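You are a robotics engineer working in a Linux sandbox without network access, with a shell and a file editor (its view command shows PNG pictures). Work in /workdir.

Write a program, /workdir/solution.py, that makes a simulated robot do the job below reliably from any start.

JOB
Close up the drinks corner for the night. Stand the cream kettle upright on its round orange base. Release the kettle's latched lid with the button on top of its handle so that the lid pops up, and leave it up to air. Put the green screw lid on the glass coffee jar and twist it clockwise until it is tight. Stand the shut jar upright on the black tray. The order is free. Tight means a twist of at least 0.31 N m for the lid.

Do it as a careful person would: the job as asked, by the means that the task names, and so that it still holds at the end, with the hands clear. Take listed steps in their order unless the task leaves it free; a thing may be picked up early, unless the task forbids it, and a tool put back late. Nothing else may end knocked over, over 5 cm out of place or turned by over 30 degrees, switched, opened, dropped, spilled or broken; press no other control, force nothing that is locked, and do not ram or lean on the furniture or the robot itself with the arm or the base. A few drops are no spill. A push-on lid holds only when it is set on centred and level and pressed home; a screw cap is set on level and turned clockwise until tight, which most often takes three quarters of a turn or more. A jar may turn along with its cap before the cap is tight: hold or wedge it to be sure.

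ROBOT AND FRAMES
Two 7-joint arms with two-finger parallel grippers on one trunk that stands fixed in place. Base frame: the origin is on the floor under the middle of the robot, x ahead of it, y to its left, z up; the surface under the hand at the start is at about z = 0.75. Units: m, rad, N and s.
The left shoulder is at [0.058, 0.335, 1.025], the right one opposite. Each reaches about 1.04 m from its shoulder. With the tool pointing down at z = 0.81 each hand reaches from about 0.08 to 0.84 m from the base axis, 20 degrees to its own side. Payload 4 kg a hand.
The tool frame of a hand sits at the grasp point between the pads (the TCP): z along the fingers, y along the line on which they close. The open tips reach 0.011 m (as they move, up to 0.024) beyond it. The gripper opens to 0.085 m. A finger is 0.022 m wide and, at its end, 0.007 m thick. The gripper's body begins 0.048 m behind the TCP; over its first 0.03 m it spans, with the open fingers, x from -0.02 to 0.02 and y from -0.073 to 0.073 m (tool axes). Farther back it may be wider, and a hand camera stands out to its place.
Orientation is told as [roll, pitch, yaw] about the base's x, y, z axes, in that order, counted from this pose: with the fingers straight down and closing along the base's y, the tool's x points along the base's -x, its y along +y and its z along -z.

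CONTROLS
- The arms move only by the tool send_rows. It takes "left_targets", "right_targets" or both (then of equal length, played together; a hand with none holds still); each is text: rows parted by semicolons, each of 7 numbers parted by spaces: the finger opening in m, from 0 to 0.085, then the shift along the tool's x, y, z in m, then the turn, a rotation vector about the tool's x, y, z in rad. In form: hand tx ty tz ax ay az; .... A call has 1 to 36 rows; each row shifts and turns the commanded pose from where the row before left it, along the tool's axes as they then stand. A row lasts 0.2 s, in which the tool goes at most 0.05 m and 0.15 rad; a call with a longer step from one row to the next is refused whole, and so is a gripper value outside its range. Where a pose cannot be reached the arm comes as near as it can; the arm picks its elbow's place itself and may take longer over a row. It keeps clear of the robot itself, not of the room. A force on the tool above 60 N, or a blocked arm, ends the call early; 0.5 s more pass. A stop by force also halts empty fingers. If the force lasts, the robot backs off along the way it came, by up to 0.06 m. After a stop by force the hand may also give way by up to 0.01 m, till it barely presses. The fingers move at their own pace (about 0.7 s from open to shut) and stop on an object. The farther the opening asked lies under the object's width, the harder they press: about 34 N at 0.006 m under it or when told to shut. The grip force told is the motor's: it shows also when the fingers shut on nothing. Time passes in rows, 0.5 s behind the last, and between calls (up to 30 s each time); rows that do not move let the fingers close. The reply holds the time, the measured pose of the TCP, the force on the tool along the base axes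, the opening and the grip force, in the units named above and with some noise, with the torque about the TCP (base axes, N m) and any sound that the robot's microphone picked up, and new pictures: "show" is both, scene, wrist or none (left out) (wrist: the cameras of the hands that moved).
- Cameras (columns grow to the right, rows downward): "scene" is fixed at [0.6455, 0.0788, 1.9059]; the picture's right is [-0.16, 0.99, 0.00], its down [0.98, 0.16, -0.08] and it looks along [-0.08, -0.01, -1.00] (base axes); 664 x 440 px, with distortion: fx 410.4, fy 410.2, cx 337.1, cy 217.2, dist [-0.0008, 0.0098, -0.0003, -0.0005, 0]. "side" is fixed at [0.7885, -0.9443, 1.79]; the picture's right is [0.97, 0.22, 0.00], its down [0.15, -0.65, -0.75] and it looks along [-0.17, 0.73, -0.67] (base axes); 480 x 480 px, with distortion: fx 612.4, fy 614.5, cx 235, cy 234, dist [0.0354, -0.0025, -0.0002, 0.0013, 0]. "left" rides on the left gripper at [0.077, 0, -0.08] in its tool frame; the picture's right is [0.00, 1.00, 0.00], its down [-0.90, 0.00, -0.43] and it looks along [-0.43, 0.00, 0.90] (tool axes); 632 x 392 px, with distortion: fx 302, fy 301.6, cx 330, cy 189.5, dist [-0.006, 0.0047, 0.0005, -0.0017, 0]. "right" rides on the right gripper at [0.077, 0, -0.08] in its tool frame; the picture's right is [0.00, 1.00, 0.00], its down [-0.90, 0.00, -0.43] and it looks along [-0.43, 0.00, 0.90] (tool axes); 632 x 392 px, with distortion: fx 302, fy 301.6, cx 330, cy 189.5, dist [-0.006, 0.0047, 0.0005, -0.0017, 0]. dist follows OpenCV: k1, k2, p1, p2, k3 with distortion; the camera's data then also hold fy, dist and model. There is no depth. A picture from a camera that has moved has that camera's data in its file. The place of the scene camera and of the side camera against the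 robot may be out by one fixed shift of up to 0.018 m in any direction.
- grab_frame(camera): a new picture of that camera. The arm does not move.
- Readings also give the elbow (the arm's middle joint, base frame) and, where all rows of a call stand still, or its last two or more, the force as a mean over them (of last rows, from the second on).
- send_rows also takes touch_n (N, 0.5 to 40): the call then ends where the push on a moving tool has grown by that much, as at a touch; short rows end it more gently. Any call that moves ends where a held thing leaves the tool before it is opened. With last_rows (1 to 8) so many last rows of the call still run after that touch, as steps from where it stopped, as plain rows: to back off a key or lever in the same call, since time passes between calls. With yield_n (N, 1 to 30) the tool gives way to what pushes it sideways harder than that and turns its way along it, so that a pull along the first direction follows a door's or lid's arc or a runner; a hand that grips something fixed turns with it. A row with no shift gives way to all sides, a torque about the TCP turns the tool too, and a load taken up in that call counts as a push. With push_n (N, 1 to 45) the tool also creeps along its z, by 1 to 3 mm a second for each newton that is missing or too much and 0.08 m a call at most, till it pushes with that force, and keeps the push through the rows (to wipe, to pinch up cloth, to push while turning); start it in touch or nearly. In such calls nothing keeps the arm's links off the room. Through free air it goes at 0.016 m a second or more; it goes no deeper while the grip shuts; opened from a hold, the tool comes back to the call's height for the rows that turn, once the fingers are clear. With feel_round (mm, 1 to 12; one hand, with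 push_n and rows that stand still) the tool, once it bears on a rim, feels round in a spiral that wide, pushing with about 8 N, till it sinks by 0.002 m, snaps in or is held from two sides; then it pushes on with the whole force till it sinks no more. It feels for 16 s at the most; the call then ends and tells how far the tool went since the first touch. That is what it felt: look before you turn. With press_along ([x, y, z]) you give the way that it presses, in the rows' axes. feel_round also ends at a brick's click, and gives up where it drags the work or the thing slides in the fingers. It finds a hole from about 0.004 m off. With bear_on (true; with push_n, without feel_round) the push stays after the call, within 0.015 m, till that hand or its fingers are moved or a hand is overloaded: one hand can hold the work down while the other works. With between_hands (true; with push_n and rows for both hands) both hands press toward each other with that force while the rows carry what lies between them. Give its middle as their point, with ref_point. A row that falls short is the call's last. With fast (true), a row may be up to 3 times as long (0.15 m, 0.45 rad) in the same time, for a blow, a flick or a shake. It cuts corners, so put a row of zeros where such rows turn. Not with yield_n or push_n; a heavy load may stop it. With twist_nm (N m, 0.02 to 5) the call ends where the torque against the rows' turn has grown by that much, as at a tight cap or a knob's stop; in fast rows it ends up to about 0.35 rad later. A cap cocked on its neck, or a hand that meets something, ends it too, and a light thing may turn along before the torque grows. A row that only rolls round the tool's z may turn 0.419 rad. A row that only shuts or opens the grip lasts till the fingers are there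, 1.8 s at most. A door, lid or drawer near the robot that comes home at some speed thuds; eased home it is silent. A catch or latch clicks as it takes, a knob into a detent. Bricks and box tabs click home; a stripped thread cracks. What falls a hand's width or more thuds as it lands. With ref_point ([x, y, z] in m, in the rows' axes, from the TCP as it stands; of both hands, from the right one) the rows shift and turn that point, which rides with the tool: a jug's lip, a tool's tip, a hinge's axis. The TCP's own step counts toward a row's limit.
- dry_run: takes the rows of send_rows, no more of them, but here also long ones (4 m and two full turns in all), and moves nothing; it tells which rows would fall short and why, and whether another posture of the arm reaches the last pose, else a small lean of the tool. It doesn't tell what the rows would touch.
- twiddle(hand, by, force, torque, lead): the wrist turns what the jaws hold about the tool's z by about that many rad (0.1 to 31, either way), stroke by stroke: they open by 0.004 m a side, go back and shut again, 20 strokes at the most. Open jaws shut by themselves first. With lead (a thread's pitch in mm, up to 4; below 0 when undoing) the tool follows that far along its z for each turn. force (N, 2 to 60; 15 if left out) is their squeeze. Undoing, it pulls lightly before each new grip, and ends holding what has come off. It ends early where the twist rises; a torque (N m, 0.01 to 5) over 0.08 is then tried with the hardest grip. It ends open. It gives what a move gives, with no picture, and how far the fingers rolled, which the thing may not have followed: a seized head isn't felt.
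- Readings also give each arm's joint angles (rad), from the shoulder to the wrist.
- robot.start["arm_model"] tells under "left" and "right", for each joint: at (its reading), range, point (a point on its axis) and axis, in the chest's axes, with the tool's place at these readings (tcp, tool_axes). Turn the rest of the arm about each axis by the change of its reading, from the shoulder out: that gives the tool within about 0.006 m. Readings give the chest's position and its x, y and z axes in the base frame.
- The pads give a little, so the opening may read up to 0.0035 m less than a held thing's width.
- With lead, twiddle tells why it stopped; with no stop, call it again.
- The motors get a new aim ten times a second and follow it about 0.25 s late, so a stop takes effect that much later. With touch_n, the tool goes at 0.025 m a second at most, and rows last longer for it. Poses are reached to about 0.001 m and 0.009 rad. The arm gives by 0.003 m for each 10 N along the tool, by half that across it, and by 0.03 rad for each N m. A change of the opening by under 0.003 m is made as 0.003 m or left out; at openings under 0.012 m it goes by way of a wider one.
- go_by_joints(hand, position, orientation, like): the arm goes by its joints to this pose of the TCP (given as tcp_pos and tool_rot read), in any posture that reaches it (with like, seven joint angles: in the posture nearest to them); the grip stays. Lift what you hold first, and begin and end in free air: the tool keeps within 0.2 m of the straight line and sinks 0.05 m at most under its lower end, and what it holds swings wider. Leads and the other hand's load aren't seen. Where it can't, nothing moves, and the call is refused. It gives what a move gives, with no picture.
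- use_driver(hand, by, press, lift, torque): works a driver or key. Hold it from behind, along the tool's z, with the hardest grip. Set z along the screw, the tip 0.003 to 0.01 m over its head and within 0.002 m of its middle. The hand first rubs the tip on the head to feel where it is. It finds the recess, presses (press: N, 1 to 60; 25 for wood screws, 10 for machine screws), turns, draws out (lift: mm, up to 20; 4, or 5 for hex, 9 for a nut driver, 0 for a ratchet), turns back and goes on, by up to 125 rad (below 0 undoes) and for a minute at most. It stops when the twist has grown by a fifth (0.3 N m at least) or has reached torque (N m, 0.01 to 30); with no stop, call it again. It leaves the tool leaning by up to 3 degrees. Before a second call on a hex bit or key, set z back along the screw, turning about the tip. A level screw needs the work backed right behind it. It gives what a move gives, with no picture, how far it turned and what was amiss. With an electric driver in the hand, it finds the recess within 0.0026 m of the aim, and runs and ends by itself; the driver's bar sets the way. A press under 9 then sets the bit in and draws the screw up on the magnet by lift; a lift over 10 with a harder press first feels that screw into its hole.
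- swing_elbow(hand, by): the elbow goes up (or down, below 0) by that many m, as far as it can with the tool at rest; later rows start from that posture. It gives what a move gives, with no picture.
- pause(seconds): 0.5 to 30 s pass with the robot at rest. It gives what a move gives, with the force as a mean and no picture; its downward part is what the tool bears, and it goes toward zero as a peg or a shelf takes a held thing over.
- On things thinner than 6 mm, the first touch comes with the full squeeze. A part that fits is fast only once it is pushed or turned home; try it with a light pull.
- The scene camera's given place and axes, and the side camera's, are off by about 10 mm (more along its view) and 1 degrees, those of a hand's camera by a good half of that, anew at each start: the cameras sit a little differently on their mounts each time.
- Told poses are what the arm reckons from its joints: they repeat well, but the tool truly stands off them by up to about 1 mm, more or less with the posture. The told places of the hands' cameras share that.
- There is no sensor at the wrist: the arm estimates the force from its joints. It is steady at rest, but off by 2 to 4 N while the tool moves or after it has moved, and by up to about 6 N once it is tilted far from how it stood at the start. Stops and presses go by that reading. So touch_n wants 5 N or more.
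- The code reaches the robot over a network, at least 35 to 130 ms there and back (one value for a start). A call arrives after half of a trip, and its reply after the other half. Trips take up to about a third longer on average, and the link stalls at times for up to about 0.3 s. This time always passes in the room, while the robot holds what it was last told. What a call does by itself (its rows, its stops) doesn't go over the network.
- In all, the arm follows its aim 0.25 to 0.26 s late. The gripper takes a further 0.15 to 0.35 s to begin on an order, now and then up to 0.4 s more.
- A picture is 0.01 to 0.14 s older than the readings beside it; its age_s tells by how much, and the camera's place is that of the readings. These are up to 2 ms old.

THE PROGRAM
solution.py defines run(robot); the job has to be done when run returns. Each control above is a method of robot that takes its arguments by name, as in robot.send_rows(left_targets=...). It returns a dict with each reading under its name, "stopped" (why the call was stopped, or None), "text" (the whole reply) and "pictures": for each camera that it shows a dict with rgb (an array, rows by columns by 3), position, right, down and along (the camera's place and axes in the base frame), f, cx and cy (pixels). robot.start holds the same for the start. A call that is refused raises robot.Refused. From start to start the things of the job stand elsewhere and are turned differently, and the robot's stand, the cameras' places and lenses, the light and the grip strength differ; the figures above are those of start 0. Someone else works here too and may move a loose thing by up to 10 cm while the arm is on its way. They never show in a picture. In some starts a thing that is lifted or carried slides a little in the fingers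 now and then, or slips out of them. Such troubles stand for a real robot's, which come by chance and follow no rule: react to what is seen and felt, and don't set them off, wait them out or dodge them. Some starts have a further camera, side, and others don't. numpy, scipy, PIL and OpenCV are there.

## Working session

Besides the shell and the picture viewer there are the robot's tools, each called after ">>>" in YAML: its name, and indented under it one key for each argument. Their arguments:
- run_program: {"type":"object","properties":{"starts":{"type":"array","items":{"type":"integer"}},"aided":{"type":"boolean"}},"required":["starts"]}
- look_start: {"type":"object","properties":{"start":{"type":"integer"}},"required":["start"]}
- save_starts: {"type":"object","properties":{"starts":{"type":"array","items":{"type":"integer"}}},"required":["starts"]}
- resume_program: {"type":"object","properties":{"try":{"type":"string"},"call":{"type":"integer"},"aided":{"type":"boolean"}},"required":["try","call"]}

Start 0 reads:
clock: 0.0
left_tcp_pos: [0.3831, 0.2539, 1.1423]
left_tool_rot: [0.0, 0.0, 0.0]
left_wrist_force: [0.0, 0.0, 0.0]
left_moment: [0.0, 0.0, 0.0]
left_grip_width: 0.0851
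left_grasp_force: 0.1
left_joint angles: [-0.483, 0.084, -0.777, 1.489, 0.058, 1.592, 2.852]
left_elbow: [0.0839, 0.351, 1.444]
right_tcp_pos: [0.4462, -0.1119, 1.1248]
right_tool_rot: [-0.002, 0.0, 0.0]
right_wrist_force: [0.0, 0.0, 0.0]
right_moment: [0.0, 0.0, 0.0]
right_grip_width: 0.0851
right_grasp_force: 0.1
right_joint angles: [0.218, 0.347, -0.454, 1.216, 0.152, 1.609, 2.499]
right_elbow: [0.1987, -0.3052, 1.4209]
chest position: [-0.0, -0.0001, 1.0246]
chest axes: [[1.0, -0.0002, 0.0], [0.0002, 1.0, 0.0], [0.0, 0.0, 1.0]]
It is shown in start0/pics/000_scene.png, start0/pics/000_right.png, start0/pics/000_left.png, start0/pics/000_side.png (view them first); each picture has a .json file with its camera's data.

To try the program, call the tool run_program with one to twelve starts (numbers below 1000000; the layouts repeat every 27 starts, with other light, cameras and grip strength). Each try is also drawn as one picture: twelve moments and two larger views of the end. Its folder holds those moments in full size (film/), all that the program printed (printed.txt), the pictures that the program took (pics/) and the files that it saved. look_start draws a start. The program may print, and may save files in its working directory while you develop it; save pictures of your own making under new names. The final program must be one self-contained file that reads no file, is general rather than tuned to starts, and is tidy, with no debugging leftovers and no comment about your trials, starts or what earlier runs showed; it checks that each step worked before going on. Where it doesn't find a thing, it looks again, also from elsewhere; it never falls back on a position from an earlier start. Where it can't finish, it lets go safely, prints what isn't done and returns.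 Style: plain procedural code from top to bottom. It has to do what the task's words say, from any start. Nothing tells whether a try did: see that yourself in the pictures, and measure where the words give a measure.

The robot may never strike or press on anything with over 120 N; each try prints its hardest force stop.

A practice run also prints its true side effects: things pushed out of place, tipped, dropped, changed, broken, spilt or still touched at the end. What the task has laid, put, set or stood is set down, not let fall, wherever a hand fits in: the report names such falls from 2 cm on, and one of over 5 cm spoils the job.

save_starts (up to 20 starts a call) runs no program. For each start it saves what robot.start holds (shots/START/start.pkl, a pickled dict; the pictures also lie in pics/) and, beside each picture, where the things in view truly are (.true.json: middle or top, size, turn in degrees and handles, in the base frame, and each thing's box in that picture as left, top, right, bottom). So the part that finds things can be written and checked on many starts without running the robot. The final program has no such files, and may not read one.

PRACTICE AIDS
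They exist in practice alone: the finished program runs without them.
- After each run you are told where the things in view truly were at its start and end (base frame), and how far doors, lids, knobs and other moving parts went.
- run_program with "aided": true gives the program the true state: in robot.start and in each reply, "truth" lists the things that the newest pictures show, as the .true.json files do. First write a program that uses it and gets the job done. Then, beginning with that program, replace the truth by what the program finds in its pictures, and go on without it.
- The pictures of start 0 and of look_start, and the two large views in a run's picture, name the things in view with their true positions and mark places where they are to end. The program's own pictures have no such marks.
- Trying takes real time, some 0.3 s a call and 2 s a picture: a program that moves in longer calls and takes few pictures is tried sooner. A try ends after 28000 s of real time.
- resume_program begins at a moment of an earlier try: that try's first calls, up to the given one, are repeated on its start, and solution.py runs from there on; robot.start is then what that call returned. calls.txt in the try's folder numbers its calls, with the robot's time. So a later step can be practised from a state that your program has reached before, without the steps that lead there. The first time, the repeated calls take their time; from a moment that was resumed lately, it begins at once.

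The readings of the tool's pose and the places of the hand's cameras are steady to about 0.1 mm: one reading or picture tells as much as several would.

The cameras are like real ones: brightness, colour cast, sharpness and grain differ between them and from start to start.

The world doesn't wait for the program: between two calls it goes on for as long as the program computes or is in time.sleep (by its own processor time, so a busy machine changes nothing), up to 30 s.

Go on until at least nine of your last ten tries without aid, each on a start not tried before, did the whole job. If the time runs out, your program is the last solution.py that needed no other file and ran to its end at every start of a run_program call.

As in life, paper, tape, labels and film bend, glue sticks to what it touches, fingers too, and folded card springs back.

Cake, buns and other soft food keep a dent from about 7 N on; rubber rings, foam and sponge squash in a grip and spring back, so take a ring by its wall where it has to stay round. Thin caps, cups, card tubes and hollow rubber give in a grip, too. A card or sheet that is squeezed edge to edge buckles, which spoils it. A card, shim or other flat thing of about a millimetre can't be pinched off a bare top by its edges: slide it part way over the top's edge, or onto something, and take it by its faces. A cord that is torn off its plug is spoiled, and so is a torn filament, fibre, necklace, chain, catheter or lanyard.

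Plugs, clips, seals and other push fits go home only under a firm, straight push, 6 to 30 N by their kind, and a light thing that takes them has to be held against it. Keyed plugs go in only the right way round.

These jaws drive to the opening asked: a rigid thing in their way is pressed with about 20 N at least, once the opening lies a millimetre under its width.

```bash
cd /workdir; ls -laR . | head -50; cat start0/pics/*.json; nproc; free -g; python3 -c "import numpy, scipy, cv2, PIL; print(numpy.__version__, scipy.__version__, cv2.__version__, PIL.__version__)"; python3 --version
```

```text
.:
total 16
drwxr-xr-x  4 agent agent 4096 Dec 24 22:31 .
drwxr-xr-x 22 root  root  4096 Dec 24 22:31 ..
drwxr-xr-x  2 agent agent 4096 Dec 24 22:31 pics
drwxr-xr-x  3 agent agent 4096 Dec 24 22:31 start0

./pics:
total 8
drwxr-xr-x 2 agent agent 4096 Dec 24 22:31 .
drwxr-xr-x 4 agent agent 4096 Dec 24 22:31 ..

./start0:
total 12
drwxr-xr-x 3 agent agent 4096 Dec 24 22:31 .
drwxr-xr-x 4 agent agent 4096 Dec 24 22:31 ..
drwxr-xr-x 2 agent agent 4096 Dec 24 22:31 pics

./start0/pics:
total 1260
drwxr-xr-x 2 agent agent   4096 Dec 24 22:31 .
drwxr-xr-x 3 agent agent   4096 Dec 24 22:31 ..
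-rw-r--r-- 1 agent agent    273 Jan  1  1970 000_left.json
-rw-r--r-- 1 agent agent 309962 Jan  1  1970 000_left.png
-rw-r--r-- 1 agent agent    273 Jan  1  1970 000_right.json
-rw-r--r-- 1 agent agent 330475 Jan  1  1970 000_right.png
-rw-r--r-- 1 agent agent    278 Jan  1  1970 000_scene.json
-rw-r--r-- 1 agent agent 324951 Jan  1  1970 000_scene.png
-rw-r--r-- 1 agent agent    275 Jan  1  1970 000_side.json
-rw-r--r-- 1 agent agent 293514 Jan  1  1970 000_side.png
{"position": [0.306, 0.2537, 1.222], "right": [0.0026, 1.0, -0.0022], "down": [0.9027, -0.0014, 0.4302], "along": [0.4302, -0.0031, -0.9027], "f": 302.0, "cx": 330.0, "cy": 189.5, "fy": 301.6, "dist": [-0.006, 0.0047, 0.0005, -0.0017, 0], "model": "radial", "age_s": 0.027}{"position": [0.3682, -0.1118, 1.2044], "right": [0.0015, 1.0, -0.0031], "down": [0.9027, -0.0, 0.4302], "along": [0.4302, -0.0034, -0.9027], "f": 302.0, "cx": 330.0, "cy": 189.5, "fy": 301.6, "dist": [-0.006, 0.0047, 0.0005, -0.0017, 0], "model": "radial", "age_s": 0.015}{"position": [0.6455, 0.0788, 1.9059], "right": [-0.1602, 0.9871, 0.0], "down": [0.9837, 0.1597, -0.0824], "along": [-0.0813, -0.0132, -0.9966], "f": 410.4, "cx": 337.1, "cy": 217.2, "fy": 410.2, "dist": [-0.0008, 0.0098, -0.0003, -0.0005, 0], "model": "radial", "age_s": 0.116}{"position": [0.7885, -0.9443, 1.79], "right": [0.9748, 0.2229, 0.0], "down": [0.1484, -0.6491, -0.7461], "along": [-0.1663, 0.7273, -0.6659], "f": 612.4, "cx": 235.0, "cy": 234.0, "fy": 614.5, "dist": [0.0354, -0.0025, -0.0002, 0.0013, 0], "model": "radial", "age_s": 0.066}2
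               total        used        free      shared  buff/cache   available
Mem:               3           0           3           0           0           3
Swap:              0           0           0
2.3.5 1.16.1 4.12.0 12.3.0
Python 3.13.15
```

View /workdir/start0/pics/000_scene.png

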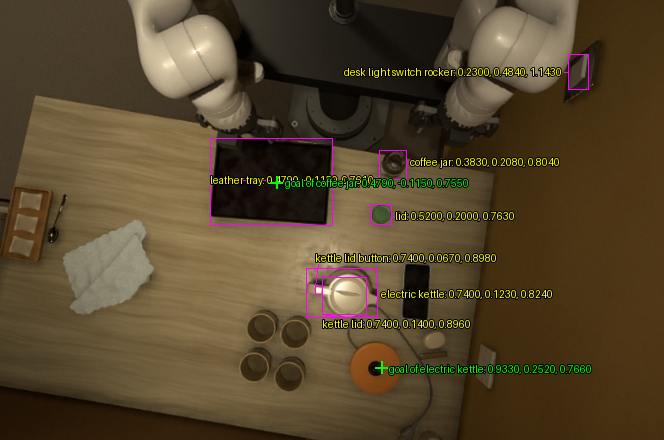

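View /workdir/start0/pics/000_right.png

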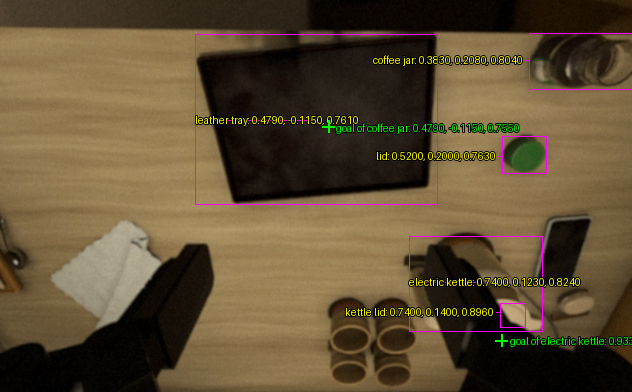

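View /workdir/start0/pics/000_left.png

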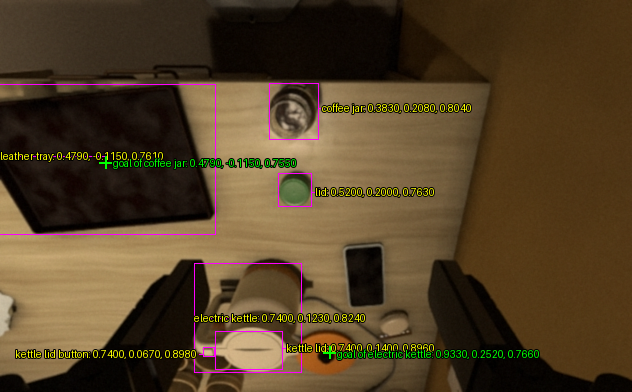

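View /workdir/start0/pics/000_side.png

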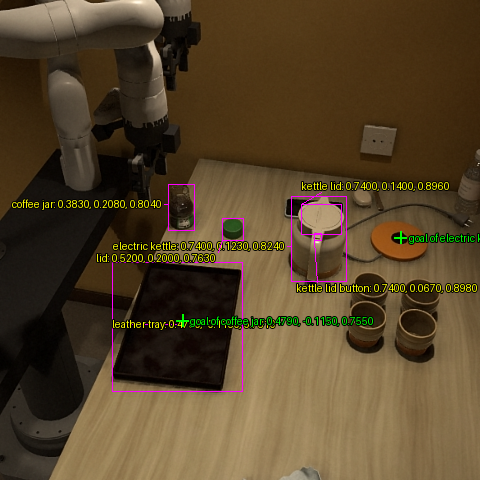

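>>> save_starts:
  starts: [0,1,2,3,4,5,6,7,8,9,10,11,12,13,14,15,16,17,18,19]

```text
shots/0: start.pkl, pics/000_scene.true.json, pics/000_right.true.json, pics/000_left.true.json, pics/000_side.true.json
shots/1: start.pkl, pics/000_scene.true.json, pics/000_right.true.json, pics/000_left.true.json, pics/000_side.true.json
shots/2: start.pkl, pics/000_scene.true.json, pics/000_right.true.json, pics/000_left.true.json, pics/000_side.true.json
shots/3: start.pkl, pics/000_scene.true.json, pics/000_right.true.json, pics/000_left.true.json, pics/000_side.true.json
shots/4: start.pkl, pics/000_scene.true.json, pics/000_right.true.json, pics/000_left.true.json, pics/000_side.true.json
shots/5: start.pkl, pics/000_scene.true.json, pics/000_right.true.json, pics/000_left.true.json, pics/000_side.true.json
shots/6: start.pkl, pics/000_scene.true.json, pics/000_right.true.json, pics/000_left.true.json, pics/000_side.true.json
shots/7: start.pkl, pics/000_scene.true.json, pics/000_right.true.json, pics/000_left.true.json, pics/000_side.true.json
shots/8: start.pkl, pics/000_scene.true.json, pics/000_right.true.json, pics/000_left.true.json, pics/000_side.true.json
shots/9: start.pkl, pics/000_scene.true.json, pics/000_right.true.json, pics/000_left.true.json, pics/000_side.true.json
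shots/10: start.pkl, pics/000_scene.true.json, pics/000_right.true.json, pics/000_left.true.json, pics/000_side.true.json
shots/11: start.pkl, pics/000_scene.true.json, pics/000_right.true.json, pics/000_left.true.json, pics/000_side.true.json
shots/12: start.pkl, pics/000_scene.true.json, pics/000_right.true.json, pics/000_left.true.json, pics/000_side.true.json
shots/13: start.pkl, pics/000_scene.true.json, pics/000_right.true.json, pics/000_left.true.json, pics/000_side.true.json
shots/14: start.pkl, pics/000_scene.true.json, pics/000_right.true.json, pics/000_left.true.json, pics/000_side.true.json
shots/15: start.pkl, pics/000_scene.true.json, pics/000_right.true.json, pics/000_left.true.json, pics/000_side.true.json
shots/16: start.pkl, pics/000_scene.true.json, pics/000_right.true.json, pics/000_left.true.json, pics/000_side.true.json
shots/17: start.pkl, pics/000_scene.true.json, pics/000_right.true.json, pics/000_left.true.json, pics/000_side.true.json
shots/18: start.pkl, pics/000_scene.true.json, pics/000_right.true.json, pics/000_left.true.json, pics/000_side.true.json
shots/19: start.pkl, pics/000_scene.true.json, pics/000_right.true.json, pics/000_left.true.json, pics/000_side.true.json
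```

>>> save_starts:
  starts: [20,21,22,23,24,25,26,27,28,29,30,31,32,33,34,35,36,37,38,39]

```text
shots/20: start.pkl, pics/000_scene.true.json, pics/000_right.true.json, pics/000_left.true.json, pics/000_side.true.json
shots/21: start.pkl, pics/000_scene.true.json, pics/000_right.true.json, pics/000_left.true.json, pics/000_side.true.json
shots/22: start.pkl, pics/000_scene.true.json, pics/000_right.true.json, pics/000_left.true.json, pics/000_side.true.json
shots/23: start.pkl, pics/000_scene.true.json, pics/000_right.true.json, pics/000_left.true.json, pics/000_side.true.json
shots/24: start.pkl, pics/000_scene.true.json, pics/000_right.true.json, pics/000_left.true.json, pics/000_side.true.json
shots/25: start.pkl, pics/000_scene.true.json, pics/000_right.true.json, pics/000_left.true.json, pics/000_side.true.json
shots/26: start.pkl, pics/000_scene.true.json, pics/000_right.true.json, pics/000_left.true.json, pics/000_side.true.json
shots/27: start.pkl, pics/000_scene.true.json, pics/000_right.true.json, pics/000_left.true.json, pics/000_side.true.json
shots/28: start.pkl, pics/000_scene.true.json, pics/000_right.true.json, pics/000_left.true.json, pics/000_side.true.json
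shots/29: start.pkl, pics/000_scene.true.json, pics/000_right.true.json, pics/000_left.true.json, pics/000_side.true.json
shots/30: start.pkl, pics/000_scene.true.json, pics/000_right.true.json, pics/000_left.true.json, pics/000_side.true.json
shots/31: start.pkl, pics/000_scene.true.json, pics/000_right.true.json, pics/000_left.true.json, pics/000_side.true.json
shots/32: start.pkl, pics/000_scene.true.json, pics/000_right.true.json, pics/000_left.true.json, pics/000_side.true.json
shots/33: start.pkl, pics/000_scene.true.json, pics/000_right.true.json, pics/000_left.true.json, pics/000_side.true.json
shots/34: start.pkl, pics/000_scene.true.json, pics/000_right.true.json, pics/000_left.true.json, pics/000_side.true.json
shots/35: start.pkl, pics/000_scene.true.json, pics/000_right.true.json, pics/000_left.true.json, pics/000_side.true.json
shots/36: start.pkl, pics/000_scene.true.json, pics/000_right.true.json, pics/000_left.true.json, pics/000_side.true.json
shots/37: start.pkl, pics/000_scene.true.json, pics/000_right.true.json, pics/000_left.true.json, pics/000_side.true.json
shots/38: start.pkl, pics/000_scene.true.json, pics/000_right.true.json, pics/000_left.true.json, pics/000_side.true.json
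shots/39: start.pkl, pics/000_scene.true.json, pics/000_right.true.json, pics/000_left.true.json, pics/000_side.true.json
```

```bash
cd /workdir; ls shots/0 shots/0/pics; cat shots/0/pics/000_scene.true.json; echo; python3 -c "
import pickle
s=pickle.load(open('shots/0/start.pkl','rb'))
for k,v in s.items():
    if k=='pictures':
        for c,p in v.items(): print(c,{a:(b if a!='rgb' else b.shape) for a,b in p.items()})
    else: print(k,repr(v))
"
```

```text
shots/0:
pics
start.pkl

shots/0/pics:
000_left.json
000_left.png
000_left.true.json
000_right.json
000_right.png
000_right.true.json
000_scene.json
000_scene.png
000_scene.true.json
000_side.json
000_side.png
000_side.true.json
{"time_s": 0.0, "things": [{"name": "electric kettle", "centre": [0.74, 0.123, 0.824], "size": [0.172, 0.124, 0.147], "yaw": -90.0, "tilt": 0, "foot_top_z": [0.75, 0.897], "handles": [[0.74, 0.045, 0.838]], "box": [306, 268, 377, 317]}, {"name": "kettle base", "top": [0.933, 0.252, 0.766], "size": [0.124, 0.124], "yaw": -9.0}, {"name": "kettle lid", "centre": [0.74, 0.14, 0.896], "handles": [[0.734, 0.145, 0.901]], "moves": "turns", "axis": [1.0, 0.0, 0.0], "pivot": [0.74, 0.079, 0.898], "now": 0.0, "shut_open": [0.0, 80.0], "box": [322, 277, 366, 314]}, {"name": "coffee jar", "centre": [0.383, 0.208, 0.804], "size": [0.065, 0.065, 0.108], "yaw": 120.0, "tilt": 0, "foot_top_z": [0.75, 0.858], "box": [379, 150, 406, 179]}, {"name": "tea tray", "top": [0.479, -0.115, 0.755], "size": [0.31, 0.212], "yaw": 96.0}, {"name": "desk light switch rocker", "centre": [0.23, 0.484, 1.143], "handles": [[0.23, 0.485, 1.123]], "moves": "turns", "axis": [1.0, 0.0, 0.0], "pivot": [0.23, 0.486, 1.143], "now": 7.0, "shut_open": [-7.0, 7.0], "box": [568, 54, 588, 89]}, {"name": "leather tray", "centre": [0.479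, -0.115, 0.761], "size": [0.322, 0.224, 0.022], "yaw": 96.0, "tilt": 0, "foot_top_z": [0.75, 0.771], "box": [210, 138, 332, 225]}, {"name": "lid", "centre": [0.52, 0.2, 0.763], "size": [0.053, 0.053, 0.026], "yaw": -90.0, "tilt": 0, "foot_top_z": [0.75, 0.776], "box": [371, 204, 391, 224]}, {"name": "kettle lid button", "centre": [0.74, 0.067, 0.898], "handles": [[0.74, 0.067, 0.9]], "moves": "slides", "axis": [0.0, 0.0, -1.0], "now": -0.0, "shut_open": [0.0, 0.003], "box": [315, 286, 322, 294]}]}
stopped None
text 'clock: 0.0\nleft_tcp_pos: [0.3831, 0.2539, 1.1423]\nleft_tool_rot: [0.0, 0.0, 0.0]\nleft_wrist_force: [0.0, 0.0, 0.0]\nleft_moment: [0.0, 0.0, 0.0]\nleft_grip_width: 0.0851\nleft_grasp_force: 0.1\nleft_joint angles: [-0.483, 0.084, -0.777, 1.489, 0.058, 1.592, 2.852]\nleft_elbow: [0.0839, 0.351, 1.444]\nright_tcp_pos: [0.4462, -0.1119, 1.1248]\nright_tool_rot: [-0.002, 0.0, 0.0]\nright_wrist_force: [0.0, 0.0, 0.0]\nright_moment: [0.0, 0.0, 0.0]\nright_grip_width: 0.0851\nright_grasp_force: 0.1\nright_joint angles: [0.218, 0.347, -0.454, 1.216, 0.152, 1.609, 2.499]\nright_elbow: [0.1987, -0.3052, 1.4209]\nchest position: [-0.0, -0.0001, 1.0246]\nchest axes: [[1.0, -0.0002, 0.0], [0.0002, 1.0, 0.0], [0.0, 0.0, 1.0]]'
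clock 0.0
left_tcp_pos [0.3831, 0.2539, 1.1423]
left_tool_rot [0.0, 0.0, 0.0]
left_wrist_force [0.0, 0.0, 0.0]
left_moment [0.0, 0.0, 0.0]
left_grip_width 0.0851
left_grasp_force 0.1
left_joint angles [-0.483, 0.084, -0.777, 1.489, 0.058, 1.592, 2.852]
left_elbow [0.0839, 0.351, 1.444]
right_tcp_pos [0.4462, -0.1119, 1.1248]
right_tool_rot [-0.002, 0.0, 0.0]
right_wrist_force [0.0, 0.0, 0.0]
right_moment [0.0, 0.0, 0.0]
right_grip_width 0.0851
right_grasp_force 0.1
right_joint angles [0.218, 0.347, -0.454, 1.216, 0.152, 1.609, 2.499]
right_elbow [0.1987, -0.3052, 1.4209]
chest position [-0.0, -0.0001, 1.0246]
chest axes [[1.0, -0.0002, 0.0], [0.0002, 1.0, 0.0], [0.0, 0.0, 1.0]]
scene {'position': array([0.6455, 0.0788, 1.9059]), 'right': array([-0.1602,  0.9871,  0.    ]), 'down': array([ 0.9837,  0.1597, -0.0824]), 'along': array([-0.0813, -0.0132, -0.9966]), 'f': 410.4, 'cx': 337.1, 'cy': 217.2, 'fy': 410.2, 'dist': array([-0.0008,  0.0098, -0.0003, -0.0005,  0.    ]), 'model': 'radial', 'age_s': 0.116, 'rgb': (440, 664, 3)}
right {'position': array([ 0.3682, -0.1118,  1.2044]), 'right': array([ 0.0015,  1.    , -0.0031]), 'down': array([ 0.9027, -0.    ,  0.4302]), 'along': array([ 0.4302, -0.0034, -0.9027]), 'f': 302.0, 'cx': 330.0, 'cy': 189.5, 'fy': 301.6, 'dist': array([-0.006 ,  0.0047,  0.0005, -0.0017,  0.    ]), 'model': 'radial', 'age_s': 0.015, 'rgb': (392, 632, 3)}
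left {'position': array([0.306 , 0.2537, 1.222 ]), 'right': array([ 0.0026,  1.    , -0.0022]), 'down': array([ 0.9027, -0.0014,  0.4302]), 'along': array([ 0.4302, -0.0031, -0.9027]), 'f': 302.0, 'cx': 330.0, 'cy': 189.5, 'fy': 301.6, 'dist': array([-0.006 ,  0.0047,  0.0005, -0.0017,  0.    ]), 'model': 'radial', 'age_s': 0.027, 'rgb': (392, 632, 3)}
side {'position': array([ 0.7885, -0.9443,  1.79  ]), 'right': array([0.9748, 0.2229, 0.    ]), 'down': array([ 0.1484, -0.6491, -0.7461]), 'along': array([-0.1663,  0.7273, -0.6659]), 'f': 612.4, 'cx': 235.0, 'cy': 234.0, 'fy': 614.5, 'dist': array([ 0.0354, -0.0025, -0.0002,  0.0013,  0.    ]), 'model': 'radial', 'age_s': 0.066, 'rgb': (480, 480, 3)}
arm_model {'left': {'at': [-0.48328, 0.08325, -0.7765, 1.48929, 0.05812, 1.59261, 2.85169], 'range': [[-3.05433, 3.05433], [-2.19911, 2.19911], [-3.05433, 3.05433], [0.03491, 2.53073], [-3.05433, 3.05433], [-2.04204, 2.04204], [-3.05433, 3.05433]], 'point': [[0.06, 0.33, -0.1284], [0.0575, 0.3348, 0.0], [0.07, 0.3485, 0.2097], [0.0837, 0.3506, 0.4197], [0.2815, 0.2848, 0.4246], [0.383, 0.2543, 0.427], [0.3829, 0.2541, 0.2595]], 'axis': [[0.0, 0.0, -1.0], [-0.4646, 0.8855, 0.0], [0.0737, 0.0386, 0.9965], [0.287, 0.9562, -0.0583], [0.9579, -0.2862, 0.022], [0.2862, 0.9582, -0.0002], [0.0002, -0.0002, -1.0]], 'slides': [False, False, False, False, False, False, False], 'tcp': [0.383, 0.2541, 0.1175], 'tool_axes': [[-1.0, 0.0005, -0.0002], [0.0005, 1.0, -0.0002], [0.0002, -0.0002, -1.0]]}, 'right': {'at': [0.21869, 0.34767, -0.45413, 1.21719, 0.15132, 1.60954, 2.49844], 'range': [[-3.05433, 3.05433], [-2.19911, 2.19911], [-3.05433, 3.05433], [0.03491, 2.53073], [-3.05433, 3.05433], [-2.04204, 2.04204], [-3.05433, 3.05433]], 'point': [[0.06, -0.33, -0.1284], [0.0612, -0.3352, 0.0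], [0.1325, -0.3259, 0.1978], [0.1987, -0.3053, 0.3965], [0.3616, -0.1754, 0.4054], [0.4462, -0.1118, 0.4095], [0.4461, -0.1118, 0.242]], 'axis': [[0.0, 0.0, 1.0], [-0.217, 0.9762, 0.0], [-0.3326, -0.0739, -0.9402], [-0.5976, 0.7877, 0.1495], [-0.7996, -0.5993, -0.0382], [-0.5997, 0.8002, -0.0011], [-0.0002, 0.0012, 1.0]], 'slides': [False, False, False, False, False, False, False], 'tcp': [0.4461, -0.112, 0.1], 'tool_axes': [[-1.0, -0.0001, -0.0002], [-0.0001, 1.0, -0.0012], [0.0002, -0.0012, -1.0]]}}
```

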